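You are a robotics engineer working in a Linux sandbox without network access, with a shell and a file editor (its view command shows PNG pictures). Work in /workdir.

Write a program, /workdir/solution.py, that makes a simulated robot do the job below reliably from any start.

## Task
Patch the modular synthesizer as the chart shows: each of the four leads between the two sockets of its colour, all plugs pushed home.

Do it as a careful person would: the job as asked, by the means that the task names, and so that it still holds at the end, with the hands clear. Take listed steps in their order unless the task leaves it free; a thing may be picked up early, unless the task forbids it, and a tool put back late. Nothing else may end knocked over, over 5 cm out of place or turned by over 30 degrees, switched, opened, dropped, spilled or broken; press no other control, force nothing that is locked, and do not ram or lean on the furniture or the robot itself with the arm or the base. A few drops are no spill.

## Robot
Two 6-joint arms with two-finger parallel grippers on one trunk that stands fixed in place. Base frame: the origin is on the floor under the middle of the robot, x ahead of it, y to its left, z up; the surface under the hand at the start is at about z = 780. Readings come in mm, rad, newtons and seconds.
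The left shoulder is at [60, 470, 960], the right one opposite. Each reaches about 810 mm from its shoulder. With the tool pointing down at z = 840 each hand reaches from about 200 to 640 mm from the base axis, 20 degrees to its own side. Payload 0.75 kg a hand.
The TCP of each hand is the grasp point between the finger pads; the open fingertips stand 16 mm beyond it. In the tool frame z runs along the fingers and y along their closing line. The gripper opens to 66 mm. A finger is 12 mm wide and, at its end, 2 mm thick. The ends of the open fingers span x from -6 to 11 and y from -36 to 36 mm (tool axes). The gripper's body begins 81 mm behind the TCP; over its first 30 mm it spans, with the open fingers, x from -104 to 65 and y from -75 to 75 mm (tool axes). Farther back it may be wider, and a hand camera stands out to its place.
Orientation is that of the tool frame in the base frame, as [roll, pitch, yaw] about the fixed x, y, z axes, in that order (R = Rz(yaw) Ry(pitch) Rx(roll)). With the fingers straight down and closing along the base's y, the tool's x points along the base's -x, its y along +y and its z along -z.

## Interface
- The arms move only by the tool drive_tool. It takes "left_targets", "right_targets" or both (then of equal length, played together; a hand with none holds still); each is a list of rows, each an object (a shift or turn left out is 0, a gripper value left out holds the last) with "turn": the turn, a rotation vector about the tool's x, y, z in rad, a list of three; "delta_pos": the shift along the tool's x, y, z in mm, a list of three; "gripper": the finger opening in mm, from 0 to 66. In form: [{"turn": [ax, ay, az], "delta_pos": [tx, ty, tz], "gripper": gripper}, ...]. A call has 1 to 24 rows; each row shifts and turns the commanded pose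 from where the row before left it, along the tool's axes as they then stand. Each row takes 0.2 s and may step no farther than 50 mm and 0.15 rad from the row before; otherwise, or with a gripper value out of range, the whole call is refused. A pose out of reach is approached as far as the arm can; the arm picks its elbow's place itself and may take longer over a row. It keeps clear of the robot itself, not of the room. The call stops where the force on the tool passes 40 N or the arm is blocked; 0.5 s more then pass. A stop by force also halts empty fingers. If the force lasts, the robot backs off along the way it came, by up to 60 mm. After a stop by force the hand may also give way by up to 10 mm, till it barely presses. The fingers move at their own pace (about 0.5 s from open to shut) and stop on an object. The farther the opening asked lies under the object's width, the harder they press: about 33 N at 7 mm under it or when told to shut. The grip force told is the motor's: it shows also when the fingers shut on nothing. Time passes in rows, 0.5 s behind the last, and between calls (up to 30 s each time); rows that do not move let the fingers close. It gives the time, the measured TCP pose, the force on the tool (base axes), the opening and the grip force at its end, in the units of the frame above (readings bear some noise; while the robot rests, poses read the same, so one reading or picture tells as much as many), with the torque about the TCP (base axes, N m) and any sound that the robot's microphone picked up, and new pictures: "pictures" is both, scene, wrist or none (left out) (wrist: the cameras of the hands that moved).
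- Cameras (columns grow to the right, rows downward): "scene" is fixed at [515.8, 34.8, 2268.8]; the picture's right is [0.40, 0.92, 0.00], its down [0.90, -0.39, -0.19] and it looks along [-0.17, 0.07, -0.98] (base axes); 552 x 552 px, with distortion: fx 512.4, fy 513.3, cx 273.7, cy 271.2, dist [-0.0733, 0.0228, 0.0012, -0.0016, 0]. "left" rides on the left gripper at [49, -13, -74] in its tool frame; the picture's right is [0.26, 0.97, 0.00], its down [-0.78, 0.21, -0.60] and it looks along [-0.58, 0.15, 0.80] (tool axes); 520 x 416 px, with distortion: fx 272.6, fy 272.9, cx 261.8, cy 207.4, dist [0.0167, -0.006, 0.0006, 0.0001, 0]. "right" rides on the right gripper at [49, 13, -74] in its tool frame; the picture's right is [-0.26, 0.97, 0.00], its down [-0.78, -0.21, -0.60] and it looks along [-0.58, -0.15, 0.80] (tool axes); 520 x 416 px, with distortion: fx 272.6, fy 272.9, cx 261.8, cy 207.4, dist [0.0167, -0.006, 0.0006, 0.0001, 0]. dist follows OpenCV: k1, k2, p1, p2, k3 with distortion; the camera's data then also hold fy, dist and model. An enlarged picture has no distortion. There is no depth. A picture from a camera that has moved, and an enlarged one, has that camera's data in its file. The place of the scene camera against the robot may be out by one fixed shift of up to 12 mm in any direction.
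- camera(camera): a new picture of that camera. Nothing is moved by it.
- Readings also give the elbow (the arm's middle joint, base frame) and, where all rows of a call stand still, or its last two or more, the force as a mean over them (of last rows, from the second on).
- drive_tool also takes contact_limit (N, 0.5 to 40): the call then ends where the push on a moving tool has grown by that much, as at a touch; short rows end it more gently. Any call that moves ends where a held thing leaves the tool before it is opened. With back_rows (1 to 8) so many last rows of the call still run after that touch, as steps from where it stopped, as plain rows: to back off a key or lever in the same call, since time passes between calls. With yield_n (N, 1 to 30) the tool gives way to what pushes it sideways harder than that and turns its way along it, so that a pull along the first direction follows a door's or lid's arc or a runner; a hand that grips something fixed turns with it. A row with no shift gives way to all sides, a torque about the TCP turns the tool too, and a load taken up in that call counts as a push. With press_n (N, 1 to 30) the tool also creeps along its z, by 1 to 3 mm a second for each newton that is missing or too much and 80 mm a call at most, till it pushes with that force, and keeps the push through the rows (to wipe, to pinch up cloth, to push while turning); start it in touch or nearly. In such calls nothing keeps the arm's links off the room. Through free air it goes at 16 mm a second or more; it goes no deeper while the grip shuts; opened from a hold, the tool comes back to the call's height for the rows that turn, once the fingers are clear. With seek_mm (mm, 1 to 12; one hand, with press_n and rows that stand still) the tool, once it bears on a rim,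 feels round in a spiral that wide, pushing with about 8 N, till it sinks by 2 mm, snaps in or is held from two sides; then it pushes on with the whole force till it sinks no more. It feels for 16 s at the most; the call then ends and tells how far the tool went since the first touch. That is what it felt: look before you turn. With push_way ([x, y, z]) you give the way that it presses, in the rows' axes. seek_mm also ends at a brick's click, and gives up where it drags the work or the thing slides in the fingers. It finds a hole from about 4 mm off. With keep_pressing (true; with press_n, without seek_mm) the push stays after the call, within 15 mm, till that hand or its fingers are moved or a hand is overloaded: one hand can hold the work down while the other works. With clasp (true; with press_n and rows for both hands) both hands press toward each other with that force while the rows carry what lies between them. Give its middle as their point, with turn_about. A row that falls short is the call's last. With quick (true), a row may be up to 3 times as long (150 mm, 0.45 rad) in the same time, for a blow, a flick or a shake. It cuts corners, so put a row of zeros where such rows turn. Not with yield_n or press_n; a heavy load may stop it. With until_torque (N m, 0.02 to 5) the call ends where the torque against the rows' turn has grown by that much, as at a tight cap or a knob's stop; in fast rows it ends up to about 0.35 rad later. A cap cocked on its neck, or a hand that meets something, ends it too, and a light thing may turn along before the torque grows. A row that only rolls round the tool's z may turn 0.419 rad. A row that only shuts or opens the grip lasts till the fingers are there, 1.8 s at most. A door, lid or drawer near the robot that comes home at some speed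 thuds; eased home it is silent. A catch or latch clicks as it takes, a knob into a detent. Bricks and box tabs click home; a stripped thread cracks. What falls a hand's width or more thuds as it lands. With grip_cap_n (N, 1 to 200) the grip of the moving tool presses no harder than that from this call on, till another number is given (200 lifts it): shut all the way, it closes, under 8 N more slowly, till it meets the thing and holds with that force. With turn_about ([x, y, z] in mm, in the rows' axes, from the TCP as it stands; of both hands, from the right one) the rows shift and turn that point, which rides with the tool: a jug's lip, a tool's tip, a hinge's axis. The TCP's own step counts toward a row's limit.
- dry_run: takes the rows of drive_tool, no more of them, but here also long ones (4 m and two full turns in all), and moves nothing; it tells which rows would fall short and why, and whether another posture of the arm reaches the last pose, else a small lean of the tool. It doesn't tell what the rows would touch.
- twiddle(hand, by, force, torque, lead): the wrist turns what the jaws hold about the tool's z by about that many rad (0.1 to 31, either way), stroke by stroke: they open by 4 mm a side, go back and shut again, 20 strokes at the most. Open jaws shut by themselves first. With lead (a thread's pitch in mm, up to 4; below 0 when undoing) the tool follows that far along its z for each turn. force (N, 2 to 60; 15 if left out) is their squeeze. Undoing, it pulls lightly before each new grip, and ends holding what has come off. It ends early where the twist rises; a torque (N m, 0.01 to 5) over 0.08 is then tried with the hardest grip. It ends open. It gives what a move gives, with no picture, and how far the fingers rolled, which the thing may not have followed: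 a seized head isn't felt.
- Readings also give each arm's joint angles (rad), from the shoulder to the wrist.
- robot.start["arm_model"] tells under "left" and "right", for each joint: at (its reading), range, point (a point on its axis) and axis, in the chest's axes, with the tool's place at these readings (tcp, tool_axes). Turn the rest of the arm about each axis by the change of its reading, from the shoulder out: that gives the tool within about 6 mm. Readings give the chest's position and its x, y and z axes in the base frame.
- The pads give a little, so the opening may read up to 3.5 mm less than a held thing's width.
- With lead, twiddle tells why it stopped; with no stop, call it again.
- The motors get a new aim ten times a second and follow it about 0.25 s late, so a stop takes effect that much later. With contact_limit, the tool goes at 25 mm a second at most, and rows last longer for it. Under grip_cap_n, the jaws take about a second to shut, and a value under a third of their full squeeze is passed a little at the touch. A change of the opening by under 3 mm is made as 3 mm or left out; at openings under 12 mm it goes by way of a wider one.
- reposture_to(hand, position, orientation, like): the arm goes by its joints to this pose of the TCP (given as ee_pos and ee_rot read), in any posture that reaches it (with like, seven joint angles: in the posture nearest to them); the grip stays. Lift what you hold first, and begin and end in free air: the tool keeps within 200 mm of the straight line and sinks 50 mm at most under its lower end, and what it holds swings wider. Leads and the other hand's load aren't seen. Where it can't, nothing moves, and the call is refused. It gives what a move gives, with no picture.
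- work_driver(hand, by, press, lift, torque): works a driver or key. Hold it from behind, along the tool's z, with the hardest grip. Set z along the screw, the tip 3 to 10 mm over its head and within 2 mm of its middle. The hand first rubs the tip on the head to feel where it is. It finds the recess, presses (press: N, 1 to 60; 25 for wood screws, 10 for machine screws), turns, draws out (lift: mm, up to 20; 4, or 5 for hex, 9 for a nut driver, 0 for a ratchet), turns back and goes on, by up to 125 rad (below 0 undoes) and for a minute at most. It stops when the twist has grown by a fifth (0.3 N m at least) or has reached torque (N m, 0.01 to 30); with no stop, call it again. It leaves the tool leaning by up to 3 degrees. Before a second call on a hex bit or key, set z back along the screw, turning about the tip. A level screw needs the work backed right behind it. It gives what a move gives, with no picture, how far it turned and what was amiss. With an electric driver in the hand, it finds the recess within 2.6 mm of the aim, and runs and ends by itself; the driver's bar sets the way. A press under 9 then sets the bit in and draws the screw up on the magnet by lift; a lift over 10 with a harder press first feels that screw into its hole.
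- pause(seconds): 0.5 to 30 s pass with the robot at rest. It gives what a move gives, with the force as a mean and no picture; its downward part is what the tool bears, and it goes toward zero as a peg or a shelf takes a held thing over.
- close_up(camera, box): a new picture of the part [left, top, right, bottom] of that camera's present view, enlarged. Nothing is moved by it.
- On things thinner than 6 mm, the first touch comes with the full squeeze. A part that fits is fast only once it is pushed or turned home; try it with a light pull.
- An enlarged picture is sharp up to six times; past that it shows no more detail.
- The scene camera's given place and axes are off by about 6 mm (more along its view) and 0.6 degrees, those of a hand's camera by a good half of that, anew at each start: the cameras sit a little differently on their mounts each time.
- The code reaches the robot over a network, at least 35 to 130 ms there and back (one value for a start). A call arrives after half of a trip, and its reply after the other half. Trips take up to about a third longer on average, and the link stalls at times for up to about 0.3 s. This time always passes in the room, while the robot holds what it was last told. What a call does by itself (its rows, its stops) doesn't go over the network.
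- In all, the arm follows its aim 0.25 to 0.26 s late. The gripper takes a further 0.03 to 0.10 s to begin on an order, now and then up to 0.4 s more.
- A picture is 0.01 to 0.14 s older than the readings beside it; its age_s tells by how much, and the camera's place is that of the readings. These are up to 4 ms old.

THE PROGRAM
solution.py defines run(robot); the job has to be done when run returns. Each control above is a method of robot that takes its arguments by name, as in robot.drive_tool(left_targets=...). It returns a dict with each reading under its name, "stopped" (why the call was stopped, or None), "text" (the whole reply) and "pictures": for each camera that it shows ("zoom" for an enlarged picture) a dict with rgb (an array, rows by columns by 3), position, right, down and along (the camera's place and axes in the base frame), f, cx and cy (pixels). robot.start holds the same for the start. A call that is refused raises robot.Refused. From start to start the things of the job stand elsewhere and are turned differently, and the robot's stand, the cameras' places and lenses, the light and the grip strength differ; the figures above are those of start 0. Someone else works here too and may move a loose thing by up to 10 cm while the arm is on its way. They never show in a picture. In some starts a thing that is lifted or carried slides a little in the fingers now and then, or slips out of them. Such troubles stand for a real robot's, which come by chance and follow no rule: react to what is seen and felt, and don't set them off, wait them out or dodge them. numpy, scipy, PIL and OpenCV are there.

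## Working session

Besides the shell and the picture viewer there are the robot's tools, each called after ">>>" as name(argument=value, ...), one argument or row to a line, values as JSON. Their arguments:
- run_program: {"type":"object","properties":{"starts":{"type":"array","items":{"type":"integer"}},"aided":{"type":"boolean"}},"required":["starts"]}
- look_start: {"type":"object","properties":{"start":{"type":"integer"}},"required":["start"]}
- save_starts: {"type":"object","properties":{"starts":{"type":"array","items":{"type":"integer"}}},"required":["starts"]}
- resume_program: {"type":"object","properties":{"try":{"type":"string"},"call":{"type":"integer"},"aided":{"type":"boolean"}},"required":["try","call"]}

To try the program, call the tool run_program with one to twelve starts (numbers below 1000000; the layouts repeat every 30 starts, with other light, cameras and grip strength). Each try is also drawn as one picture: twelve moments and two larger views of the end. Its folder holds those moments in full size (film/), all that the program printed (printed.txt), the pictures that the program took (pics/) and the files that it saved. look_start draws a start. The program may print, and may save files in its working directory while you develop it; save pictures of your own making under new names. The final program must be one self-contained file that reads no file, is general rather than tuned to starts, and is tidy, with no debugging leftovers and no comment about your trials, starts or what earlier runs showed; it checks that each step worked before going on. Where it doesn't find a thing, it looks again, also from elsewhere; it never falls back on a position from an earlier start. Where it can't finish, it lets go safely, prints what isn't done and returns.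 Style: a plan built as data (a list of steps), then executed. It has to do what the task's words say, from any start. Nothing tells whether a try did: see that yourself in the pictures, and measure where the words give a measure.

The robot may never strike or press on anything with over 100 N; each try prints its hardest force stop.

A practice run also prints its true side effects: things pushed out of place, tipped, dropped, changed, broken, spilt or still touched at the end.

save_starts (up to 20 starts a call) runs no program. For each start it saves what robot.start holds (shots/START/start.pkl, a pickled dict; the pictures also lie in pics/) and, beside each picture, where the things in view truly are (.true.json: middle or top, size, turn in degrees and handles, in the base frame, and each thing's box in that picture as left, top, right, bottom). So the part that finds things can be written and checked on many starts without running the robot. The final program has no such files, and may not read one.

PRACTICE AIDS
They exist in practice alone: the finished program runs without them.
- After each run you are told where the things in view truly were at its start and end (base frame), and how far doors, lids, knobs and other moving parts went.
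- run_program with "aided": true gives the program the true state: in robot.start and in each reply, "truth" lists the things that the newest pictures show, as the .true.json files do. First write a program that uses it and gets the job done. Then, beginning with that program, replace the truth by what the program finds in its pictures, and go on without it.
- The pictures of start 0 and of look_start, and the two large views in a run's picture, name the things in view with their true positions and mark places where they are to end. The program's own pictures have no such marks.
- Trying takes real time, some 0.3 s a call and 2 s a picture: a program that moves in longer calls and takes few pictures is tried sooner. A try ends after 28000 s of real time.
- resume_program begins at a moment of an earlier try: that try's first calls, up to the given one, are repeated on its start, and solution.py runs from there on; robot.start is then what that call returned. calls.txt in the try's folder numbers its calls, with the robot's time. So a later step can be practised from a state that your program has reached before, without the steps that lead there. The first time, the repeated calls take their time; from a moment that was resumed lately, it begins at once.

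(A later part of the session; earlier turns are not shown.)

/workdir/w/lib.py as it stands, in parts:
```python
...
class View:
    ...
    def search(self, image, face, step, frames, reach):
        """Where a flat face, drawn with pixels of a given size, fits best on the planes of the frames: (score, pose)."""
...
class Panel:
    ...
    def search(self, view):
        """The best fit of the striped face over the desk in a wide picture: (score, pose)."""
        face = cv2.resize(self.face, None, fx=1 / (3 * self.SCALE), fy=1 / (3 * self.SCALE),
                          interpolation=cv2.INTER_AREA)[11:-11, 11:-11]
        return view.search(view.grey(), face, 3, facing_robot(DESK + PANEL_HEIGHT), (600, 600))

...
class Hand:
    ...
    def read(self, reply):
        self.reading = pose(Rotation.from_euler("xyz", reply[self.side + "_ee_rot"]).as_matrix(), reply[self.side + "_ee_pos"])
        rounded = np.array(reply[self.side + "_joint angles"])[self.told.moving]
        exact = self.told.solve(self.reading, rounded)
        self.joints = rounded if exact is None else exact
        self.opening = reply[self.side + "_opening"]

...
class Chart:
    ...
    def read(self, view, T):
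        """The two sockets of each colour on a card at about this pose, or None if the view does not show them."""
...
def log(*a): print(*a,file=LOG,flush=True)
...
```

```bash
cd /workdir; ls runs/059_start237 | head -30; ls runs | grep -E "start(27|57|87|117|147|177|207|237)$"; ls shots | head -40 | tr '\n' ' '; head -c 3000 runs/059_start237/log.txt 2>/dev/null
```

```text
calls.txt
film
film.png
fits
job0045.pkl
job0111.pkl
job0167.pkl
job0248.pkl
job0316.pkl
job0388.pkl
job0499.pkl
job0579.pkl
job0630.pkl
job0664.pkl
job0723.pkl
job0823.pkl
job0882.pkl
job0941.pkl
job1001.pkl
log.txt
pics
printed.txt
s01.png
s02.png
s03.png
s04.png
s05.png
s06.png
s07.png
s08.png
049_start27
059_start237
0 1 10 100 101 102 103 104 105 106 107 108 109 11 12 120 121 122 123 124 125 126 127 128 129 13 130 131 132 133 134 135 136 137 138 139 14 15 150 151   locate panel 0.93 [473.76  24.82 830.  ]
  locate panel 0.91 [473.76  24.82 830.  ]
  locate 46 [-0.11  1.11 -0.21] [-0.1  -0.15 -0.8 ]
  locate chart 0.84 [520.95 618.03 835.  ] False
  locate chart 0.82 [520.87 619.54 835.  ] True
  locate chart 0.59 [718.   182.66 835.  ] False
  locate chart 0.53 [716.56 182.68 835.  ] False
  locate chart 0.60 [443.38   8.08 835.  ] False
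  locate chart 0.58 [443.37   9.58 835.  ] False
  locate chart 0.84 [520.76 617.48 835.  ] False
  locate 35 [-2.23  8.53  4.05] [ 0.05 -0.14 -0.81]
  NOLOC 0 [0. 0. 0.] [0. 0. 0.]
  locate 35 [ -2.19 -13.41   4.05] [ 0.03 -0.13 -0.81]
  NOLOC 0 [0. 0. 0.] [0. 0. 0.]
  NOLOC 0 [0. 0. 0.] [0. 0. 0.]
  NOLOC 0 [0. 0. 0.] [0. 0. 0.]
  NOLOC 0 [0. 0. 0.] [0. 0. 0.]
  NOLOC 0 [0. 0. 0.] [0. 0. 0.]
  NOLOC 0 [0. 0. 0.] [0. 0. 0.]
  locate 35 [-0.01  0.   -0.  ] [-0. -0. -0.]
  locate 57 [ 1.78  6.22 -1.88] [-0.06  0.48  0.06]
  NOLOC 0 [0. 0. 0.] [0. 0. 0.]
  locate 59 [  1.64 -15.82  -1.98] [-0.07  0.44  0.06]
  NOLOC 0 [0. 0. 0.] [0. 0. 0.]
  NOLOC 0 [0. 0. 0.] [0. 0. 0.]
  NOLOC 0 [0. 0. 0.] [0. 0. 0.]
  NOLOC 0 [0. 0. 0.] [0. 0. 0.]
  NOLOC 0 [0. 0. 0.] [0. 0. 0.]
  NOLOC 0 [0. 0. 0.] [0. 0. 0.]
  locate 58 [ 0.01 -0.01  0.1 ] [ 0.02  0.   -0.  ]
  locate 39 [ 0.89  2.86 -0.83] [-0.    0.32  0.  ]
  NOLOC 0 [0. 0. 0.] [0. 0. 0.]
  locate 39 [  0.9  -19.13  -0.83] [-0.    0.32  0.  ]
  NOLOC 0 [0. 0. 0.] [0. 0. 0.]
  NOLOC 0 [0. 0. 0.] [0. 0. 0.]
  NOLOC 0 [0. 0. 0.] [0. 0. 0.]
  NOLOC 0 [0. 0. 0.] [0. 0. 0.]
  NOLOC 0 [0. 0. 0.] [0. 0. 0.]
  NOLOC 0 [0. 0. 0.] [0. 0. 0.]
  locate 39 [ 0.  0. -0.] [-0.  0. -0.]
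  locate 76 [ 0.74 -0.75 -1.02] [0.55 0.   0.37]
  NOLOC 0 [0. 0. 0.] [0. 0. 0.]
  locate 76 [  0.74 -22.75  -1.02] [0.55 0.   0.37]
  NOLOC 0 [0. 0. 0.] [0. 0. 0.]
  NOLOC 0 [0. 0. 0.] [0. 0. 0.]
  NOLOC 0 [0. 0. 0.] [0. 0. 0.]
  NOLOC 0 [0. 0. 0.] [0. 0. 0.]
  NOLOC 0 [0. 0. 0.] [0. 0. 0.]
  NOLOC 0 [0. 0. 0.] [0. 0. 0.]
  locate 76 [ 0. -0.  0.] [0. 0. 0.]
  NOLOC 0 [0. 0. 0.] [0. 0. 0.]
  NOLOC 0 [0. 0. 0.] [0. 0. 0.]
  locate 45 [ -8.84 -20.96   7.09] [6.21 0.37 1.08]
  NOLOC 0 [0. 0. 0.] [0. 0. 0.]
  NOLOC 0 [0. 0. 0.] [0. 0. 0.]
  locate 45 [ 13.1  -20.95   7.09] [6.21 0.35 1.08]
  NOLOC 0 [0. 0. 0.] [0. 0. 0.]
  NOLOC 0 [0. 0. 0.] [0. 0. 0.]
  NOLOC 0 [0. 0. 0.] [0. 0. 0.]
  locate 45 [ 0.01 -0.04 -0.01] [0.01 0.   0.  ]
  locate 40 [-0.69  3.07 -1.93] [ 2.64 -1.07 -1.2 ]
  NOLOC 0 [0. 0. 0.] [0. 0. 0.]
  locate 40 [ -0.69 -18.93  -1.93] [ 2.64 -1.07 -1.2 ]
  NOLOC 0 [0. 0. 0.] [0. 0. 0.]
  NOLOC 0 [0. 0. 0.] [0. 0. 0.]
  NOLOC 0 [0. 0. 0.] [0. 0. 0.]
  locate 40 [-22.68   3.07  -1.93] [ 2.64 -1.07 -1.2 ]
  NOLOC 0 [0. 0. 0.] [0. 0. 0.]
  locate 40 [-22.68 -18.93  -1.93] [ 2.64 -1.07 -1.2 ]
  locate 40 [-0.01 -0.   -0.01] [ 0. -0. -0.]
  locate 35 [-2.27  5.57 -0.02] [ 0.13 -0.8  -0.1 ]
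  NOLOC 0 [0. 0. 0.] [0. 0. 0.]
  locate 35 [ -2.28 -16.43  -0.01] [ 0.13 -0.8  -0.1 ]
  NOLOC 0 [0. 0. 0.] [0. 0. 0.]
  NOLOC 0 [0. 0. 0.] [0. 0. 0.]
  NOLOC 0 [0. 0. 0.] [0.
```

```bash
cd /workdir; for r in 059_start237 049_start27; do echo == $r; grep -v -E "locate|NOLOC" runs/$r/log.txt | grep -n -i -E "green|grasp|shift" | head -14 | cut -c1-330; done
```

```text
== 059_start237
4:  fit 3 sightlines green [-263.6  101.6  -47.1] [ 0.93 -0.15  0.35] moved [ 0.02 -0.61 -0.05] 0.9 deg [0.99]
5:  fit 4 sightlines green [-257.1  145.3  -47.1] [ 0.9  -0.09 -0.42] moved [ 0.01 -0.82 -0.07] 1.1 deg [0.99]
24: GRASP 3.1s cost 1.8 twist -60 right plug 1 A52 room 0.0 az 0 q [0.29 0.47 2.05 1.17 0.56 1.21] [ 1.14  0.77  1.24 -1.13  0.98  1.72] post 0.90 340
67: GRASP 3.3s cost 0.6 twist -22 right plug 0 A52 room 0.0 az 108 q [ 0.47  0.8   1.31  0.48  1.36 -0.97] [ 0.47  0.78  1.22  0.89  1.26 -1.78] post 0.86 340
109: GRASP 3.5s cost 1.8 twist 50 left plug 0 B45 room 0.0 az -0 q [ 0.06  0.68  1.71  0.98  1.03 -2.22] [ 1.06  0.7   1.31 -0.9   0.92 -1.57] post 0.90 340
154: GRASP 5.0s cost 0.4 twist 8 left plug 0 A45 room 0.0 az -96 q [ 0.45  0.8   1.2   0.28  1.39 -1.02] [ 0.6   0.57  1.55  0.97  0.85 -1.67] post 0.90 340
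197: GRASP 5.0s cost 1.3 twist -51 right plug 0 A52 room 0.0 az -24 q [0.31 0.71 1.57 0.83 0.58 1.72] [ 1.14  0.81  1.16 -1.05  1.32  1.92] post 0.89 340
231: NO GRASP
234: SHIFT c2 b74 R B75 to [209.8 -43.3   8.7] [ 0.58  0.62 -0.52]
247: GRASP 3.9s cost 2.1 twist 16 right plug 0 B60 room 0.0 az 120 q [ 0.62  0.81  1.21 -0.34  1.28  1.48] [0.41 0.84 1.22 0.94 1.5  1.15] post 0.78 340
274:STEP green filter sweep call 499
280:  fit 77 sightlines green [-263.6  101.6  -47.1] [ 0.9  -0.11 -0.42] moved [ 0.04 -0.63 -0.05] 1.6 deg [0.99]
281:  fit 78 sightlines green [-257.2  145.3  -47.1] [ 0.9  -0.09 -0.42] moved [-0.04 -0.76 -0.07] 1.0 deg [0.99]
282:  fit 79 find green [-256.5  145.2  -44.6] [ 0.99 -0.15 -0.  ] moved [ 0.14 -1.17 -0.64] 14.3 deg [0.92 1.   1.  ]
== 049_start27
5:  fit 4 sightlines green [-262.9  100.9  -48.4] [ 0.8  -0.15 -0.58] moved [0.02 0.53 0.04] 1.0 deg [0.94]
6:  fit 5 sightlines green [-256.7  144.6  -47.1] [ 0.93 -0.12  0.34] moved [-0.03 -0.84 -0.06] 2.1 deg [0.99]
25: GRASP 3.2s cost 1.8 twist -59 right plug 0 A52 room 0.0 az 0 q [0.29 0.47 2.06 1.19 0.56 1.18] [ 1.14  0.77  1.24 -1.13  0.98  1.72] post 0.90 340
60: GRASP 3.5s cost 0.6 twist -22 right plug 0 A52 room 0.0 az 108 q [ 0.47  0.8   1.31  0.47  1.36 -0.97] [ 0.47  0.78  1.22  0.89  1.26 -1.78] post 0.86 340
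105: GRASP 3.6s cost 1.9 twist 51 left plug 0 B45 room 0.0 az -0 q [ 0.07  0.67  1.71  0.97  1.01 -2.2 ] [ 1.06  0.7   1.31 -0.9   0.92 -1.57] post 0.90 340
139: GRASP 3.9s cost 0.4 twist 6 left plug 0 A45 room 0.0 az -96 q [ 0.46  0.82  1.17  0.26  1.43 -1.02] [ 0.6   0.57  1.55  0.97  0.85 -1.67] post 0.90 340
180: GRASP 4.4s cost 1.3 twist -50 right plug 0 A52 room 0.0 az -24 q [0.3  0.7  1.58 0.86 0.58 1.69] [ 1.14  0.81  1.17 -1.05  1.32  1.92] post 0.89 340
213: NO GRASP
216: SHIFT c4 b134 R B75 to [175.  -80.8  40.1] [ 0.58  0.62 -0.52]
218: TROUBLE the blue lead is not in the fingers ['shift', 'take']
225: NO GRASP
228: SHIFT c3 b104 R A75 to [192.4 -62.   24.4] [ 0.58  0.62 -0.52]
240: GRASP 4.0s cost 2.8 twist 33 right plug 0 B60 room 0.0 az 108 q [ 0.63  0.82  1.18 -0.35  1.28  1.42] [0.4  0.71 1.46 1.05 1.28 1.12] post 0.86 340
266:STEP green filter sweep call 526
```

```bash
cd /workdir; for r in 059_start237 049_start27; do echo == $r; grep -v -E "locate|NOLOC" runs/$r/log.txt | awk '/STEP green/{f=1} f' | grep -E "STEP|find green|GRASP|SHIFT|TROUBLE" | head -18 | cut -c1-220; done
```

```text
== 059_start237
STEP green filter sweep call 499
  fit 79 find green [-256.5  145.2  -44.6] [ 0.99 -0.15 -0.  ] moved [ 0.14 -1.17 -0.64] 14.3 deg [0.92 1.   1.  ]
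  fit 80 find green [-263.   101.7  -44.9] [ 0.99 -0.14 -0.01] moved [ 0.21 -1.09  0.56] 3.1 deg [0.92 1.   1.  ]
 GRASP 3.8s cost 3.4 twist 31 left plug 0 B45 room 0.0 az 12 q [ 0.07  0.91  1.21  0.93  1.09 -2.14] [ 1.13  0.76  1.19 -0.86  1.16 -1.43] post 0.90 340
STEP green wobble sine call 579
  fit 90 find green [-127.4   83.4  -39. ] [-0.99  0.14 -0.09] moved [ 0.14  0.32 -2.54] 11.8 deg [0.83 0.9  0.  ]
 NO GRASP
 SHIFT c16 b164 L B75 to [-86.9 -27.1  55.7] [-0.84  0.17 -0.52]
 TROUBLE the green lead is not in the fingers ['take2', 'take']
STEP green wobble sine call 630
  fit 97 find green [-125.1   82.2  -46.2] [-0.99  0.13 -0.03] moved [-1.66  1.03  1.29] 14.2 deg [0.83 0.8  0.61]
 NO GRASP
 SHIFT NONE
 SHIFT NONE
 TROUBLE the green plug cannot be taken as it lies ['patch', 'plug_in']
STEP green wobble sine call 664
  fit 104 find green [-126.7   83.2  -40.9] [-0.99  0.14 -0.04] moved [-0.34  0.84  0.9 ] 14.3 deg [0.83 0.82 0.  ]
 NO GRASP
== 049_start27
STEP green filter sweep call 526
  fit 82 find green [-256.7  144.7  -44.7] [ 0.99 -0.14 -0.  ] moved [ 0.06 -0.6  -0.68] 2.9 deg [0.96 1.   1.  ]
  fit 83 find green [-263.3  101.3  -44.9] [ 0.99 -0.14 -0.01] moved [ 0.09 -0.89  0.62] 3.0 deg [0.96 1.   1.  ]
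 GRASP 4.6s cost 3.3 twist 32 left plug 0 B52 room 0.0 az 12 q [ 0.11  0.87  1.24  0.8   1.01 -2.04] [ 1.17  0.78  1.23 -1.    1.17 -1.31] post 0.90 340
STEP green wobble sine call 597
  fit 93 find green [-176.3    6.2  -27.1] [-0.54 -0.15 -0.83] moved [ 0.38 -0.31 -0.36] 7.3 deg [0.75 0.84 0.92]
 GRASP 5.6s cost 0.7 twist 5 left plug 0 A52 room 0.0 az -96 q [ 0.43  0.67  1.44  0.45  1.08 -1.29] [ 0.37  0.52  1.7   1.13  1.   -2.  ] post 0.90 340
STEP inspect call 668
```

```bash
cd /workdir; cat w/lay.py | head -40; cat w/land2.py | head -50; cat w/mk.sh; sed -n 1,30p w/lib.py
```

```text
import sys;sys.path.insert(0,'/workdir/w')
import os;os.chdir('/tmp')
from lib import *
import pickle
ims=[]
for s in range(20):
    st=pickle.load(open(f'/workdir/shots/{s}/start.pkl','rb'))
    v=View(st['pictures']['scene']);P=Panel();sc,T=P.search(v,830)
    T=shifted(T,[0,0,-45])
    us=np.arange(-620,560,2.5);vs=np.arange(330,-260,-2.5)
    im,_=v.flatten(v.rgb,T,us,vs);im=im[...,::-1].copy()
    cv2.putText(im,'%d (%d,%d) %d'%(s,T[0,3],T[1,3],np.degrees(np.arctan2(T[1,0],T[0,0]))),(3,230),0,0.45,(0,255,255),1)
    ims.append(im)
ims.append(ims[0]*0)
cv2.imwrite('/workdir/w/t.png',np.vstack([np.hstack(ims[k:k+3]) for k in range(0,21,3)]))
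import sys,glob,re;sys.path.insert(0,'/workdir/w')
from lib import *
def vec(s): return np.array([float(x) for x in s.split()])
rows=[]
for d in sorted(glob.glob('/workdir/runs/0[23]*')):
    pk=sorted(glob.glob(d+'/job*.pkl'))
    if not pk or not os.path.exists(d+'/log.txt'): continue
    try: job=pickle.load(open(pk[0],'rb'));job=job[0] if isinstance(job,tuple) else job;P=job.panel.pose
    except Exception as e: continue
    L=open(d+'/log.txt').read().split('\n');found=[];last={};col=None;g=None;cur=None
    for i,l in enumerate(L):
        if l.startswith('STEP'):
            w=l.split();col=w[1];sock=' '.join(w[2:4]);found=[];firstlook=True;g=None
        if l.startswith('SURVEY'): found=[]
        if l.startswith(' FOUND'):
            m=re.findall(r'\[([^\]]*)\]',l);found.append(Plug(vec(m[0]),vec(m[1])))
        if l.startswith((' GRASP',' NO GRASP')):
            if col in last and len(found)<=1:
                c=re.search(r'cost ([\d.]+)',l);rows.append(last.pop(col)+(found[0] if found else None,float(c[1]) if c else 99))
            if l.startswith(' GRASP') and len(found)==2:
                m=re.findall(r'\[([^\]]*)\]',l);h=job.hands['right' in l];k=int(re.search(r'plug (\d)',l)[1])
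                R=P[:3,:3].T@h.chain.forward(vec(m[1]))[0][:3,:3]@h.chain.forward(vec(m[0]))[0][:3,:3].T@P[:3,:3]
                a,b=found[k],found[1-k];s=np.sign(a.middle[0]);sp=R@axes(a.way,b.middle-a.middle)[:,0]
                g=(d[-11:].replace('start','s'),sock,re.search(r' ([AB]\d\d) ',l)[1],int(re.search(r'az (-?\d+)',l)[1]),np.degrees(np.arctan2(-sp[1],s*sp[0])),a.middle,b.middle,int(re.search(r'twist (-?\d+)',l)[1]))
            else: g=None
        if 'HEIGHT' in l and g: last[col]=g;g=None
rows.sort(key=lambda r:(r[5][1]<r[6][1],r[4]))
for d,sock,ab,az,sp,a,b,tw,f,c in rows:
    print(sock[-5:],ab,'sp%.0f'%sp,'R' if a[1]>b[1] else 'F','v%.0f'%b[1],'->','%.0f,%.0f,%.0f'%(f.middle[0]*np.sign(a[0]),*f.middle[1:]) if f else None,'c%.0f'%c,end=' | ')
pickle.dump(rows,open('/tmp/land.pkl','wb'));print(len(rows))
cd /workdir; cat src/[a-g]_*.py w/dev3.py w/hooks.py > w/lib.py
"""Patches the modular synthesizer as its chart shows.

The panel's face is the yardstick: every camera is located against it, and each arm's model is fitted to that.
One hand brings a plug over its socket while the other one watches, feels the pin in and pushes it home.
The plan, at the end of this file, is a list of steps; each is checked, and tried again if it did not work.
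"""

import copy
import functools
import itertools
import math
import operator
from collections import Counter, namedtuple

import cv2
import numpy as np
from scipy.optimize import least_squares
from scipy.spatial import cKDTree
from scipy.spatial.transform import Rotation

# All lengths are in mm. Poses are 4 x 4 matrices.
UP = np.array([0.0, 0.0, 1.0])
# Options are tuples that begin with their cost, or their score.
cost_of = score_of = operator.itemgetter(0)


# ---------------------------------------------------------------- geometry

def unit(v):
    v = np.asarray(v, float)
```

```bash
cd /tmp; cat > /workdir/w/land3.py <<'E'
import glob,re,os,numpy as np
def vec(s): return np.array([float(x) for x in s.split()])
rows=[]
for d in sorted(glob.glob('/workdir/runs/0[45]*')):
    if not os.path.exists(d+'/log.txt'): continue
    L=open(d+'/log.txt').read().split('\n');found=[];last={};col=None
    for l in L:
        if l.startswith('STEP'): w=l.split();col=w[1];found=[]
        if ' find ' in l and l.startswith('  fit'):
            m=re.findall(r'\[([^\]]*)\]',l);found.append(vec(m[0]))
        if l.startswith((' GRASP',' NO GRASP')):
            c=re.search(r'cost ([\d.]+)',l)
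            if col in last and last[col][0] is not None and last[col][-1]:
                rows.append(last.pop(col)[:-1]+(found[-1] if found else None,float(c[1]) if c else 99))
            elif l.startswith(' GRASP') and len(found)>=2 and np.linalg.norm(found[-1]-found[-2])>15:
                k=int(re.search(r'plug (\d)',l)[1]);f=found[-2:]
                last[col]=(d[-12:],col,re.search(r' ([AB]\d\d) ',l)[1],float(c[1]),f[k],f[1-k],False)
            found=[]
        if l.startswith('STEP') and col in last: last[col]=last[col][:-1]+(True,)
rows.sort(key=lambda r:-r[5][1])
print(len(rows))
for r in rows[:36]: print(r[0],r[1],r[2],r[3],r[4][:2].round(),r[5][:2].round(),'->',None if r[6] is None else r[6].round(),r[7])
E
python /workdir/w/land3.py
```

```text
184
059_start237 green B45 3.4 [-256.  145.] [-263.  102.] -> [-127.   83.  -39.] 99
/049_start27 green B52 3.3 [-257.  145.] [-263.  101.] -> [-176.    6.  -27.] 0.7
/049_start21 blue A52 1.5 [226. 145.] [225. 101.] -> None 99
059_start231 blue A52 1.5 [226. 144.] [225. 100.] -> None 99
059_start228 blue B60 3.4 [201. 140.] [209.  97.] -> None 99
/047_start78 blue A60 4.0 [202. 140.] [210.  97.] -> [208.  97. -44.] 8.4
059_start222 blue A52 2.6 [218. 129.] [204.  88.] -> None 99
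047_start155 green B52 4.8 [-221.  128.] [-217.   84.] -> [-170.   46.  -29.] 3.9
/049_start26 green B60 5.7 [-216.  125.] [-220.   82.] -> [-178.   18.  -27.] 0.5
059_start236 green B60 5.7 [-216.  125.] [-220.   81.] -> [-177.   21.  -26.] 0.7
059_start250 blue A52 1.3 [219. 123.] [208.  80.] -> None 99
/045_start47 blue B60 12.4 [252.  40.] [229.  78.] -> [266.  68. -41.] 1.3
/049_start77 blue B60 13.0 [251.  40.] [228.  77.] -> [266.  59. -41.] 0.7
/049_start23 green B60 5.6 [-223.  115.] [-231.   72.] -> [-178.   26.  -27.] 0.5
059_start222 green A52 3.0 [-235.  111.] [-222.   70.] -> [-175.   28.  -28.] 1.4
059_start225 blue B60 3.6 [255. 112.] [250.  68.] -> None 99
/045_start64 blue A60 5.3 [234. 110.] [234.  66.] -> None 99
059_start250 green B60 5.2 [-248.  103.] [-262.   61.] -> [-177.    7.  -26.] 0.5
059_start236 blue B60 2.8 [217. 103.] [224.  60.] -> [170.   0. -36.] 99
/049_start26 blue A52 2.2 [218. 103.] [224.  59.] -> None 99
047_start159 blue A52 5.7 [243.  99.] [248.  55.] -> [198.  15. -41.] 3.3
045_start159 blue A52 7.1 [243.  99.] [247.  55.] -> [194.  21. -30.] 0.6
/049_start68 green B60 14.1 [-235.   13.] [-213.   51.] -> [-174.   61.  -42.] 8.7
/047_start38 green A52 10.6 [-219.   -1.] [-213.   51.] -> [-177.   -5.  -23.] 99
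/045_start38 green A60 14.4 [-235.   13.] [-213.   51.] -> [-172.   70.  -44.] 99
/049_start20 blue B52 2.9 [260.  75.] [287.  39.] -> [228.  22. -37.] 1.5
059_start237 blue A52 1.3 [251.  76.] [226.  39.] -> None 99
059_start230 blue B52 3.7 [260.  74.] [287.  39.] -> [223.  27. -36.] 1.4
/049_start27 blue A52 1.3 [251.  75.] [226.  39.] -> None 99
047_start122 green B45 2.8 [-226.   82.] [-230.   38.] -> [-177.    6.  -26.] 0.6
/047_start78 green B45 5.3 [-260.   64.] [-195.   32.] -> [-172.   -6.  -27.] 3.5
047_start109 blue B60 4.2 [237.  75.] [247.  32.] -> [203.  -3. -38.] 2.4
059_start229 blue B60 3.6 [237.  75.] [247.  32.] -> [229.  72. -44.] 11.5
/049_start28 blue A70 4.5 [244.  73.] [257.  31.] -> [195.   9. -31.] 1.6
059_start228 green B60 4.7 [-261.   64.] [-199.   29.] -> [-175.    6.  -28.] 1.7
059_start223 blue B52 3.0 [245.  72.] [254.  29.] -> [203.  -7. -39.] 2.4
```

```bash
cd /workdir; cat src/[a-g]_*.py > solution.py; python -m py_compile solution.py && echo ok; cp solution.py w/tidy_060.py; grep -n -E "print\(|open\(|pickle|imwrite|truth|start ?[0-9]" solution.py; wc -l solution.py; awk 'length>135' solution.py | wc -l; diff w/tidy_054.py solution.py | grep -c '^[<>]'
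```

```text
ok
2092:        print(f"{' '.join(step)}: {trouble}")
2112:        print("Not done: no lead is patched.")
2119:    print("Not done: " + ", ".join(missing) if missing else "All four leads are patched, and all plugs were seen to be home.")
2119 solution.py
5
113
```

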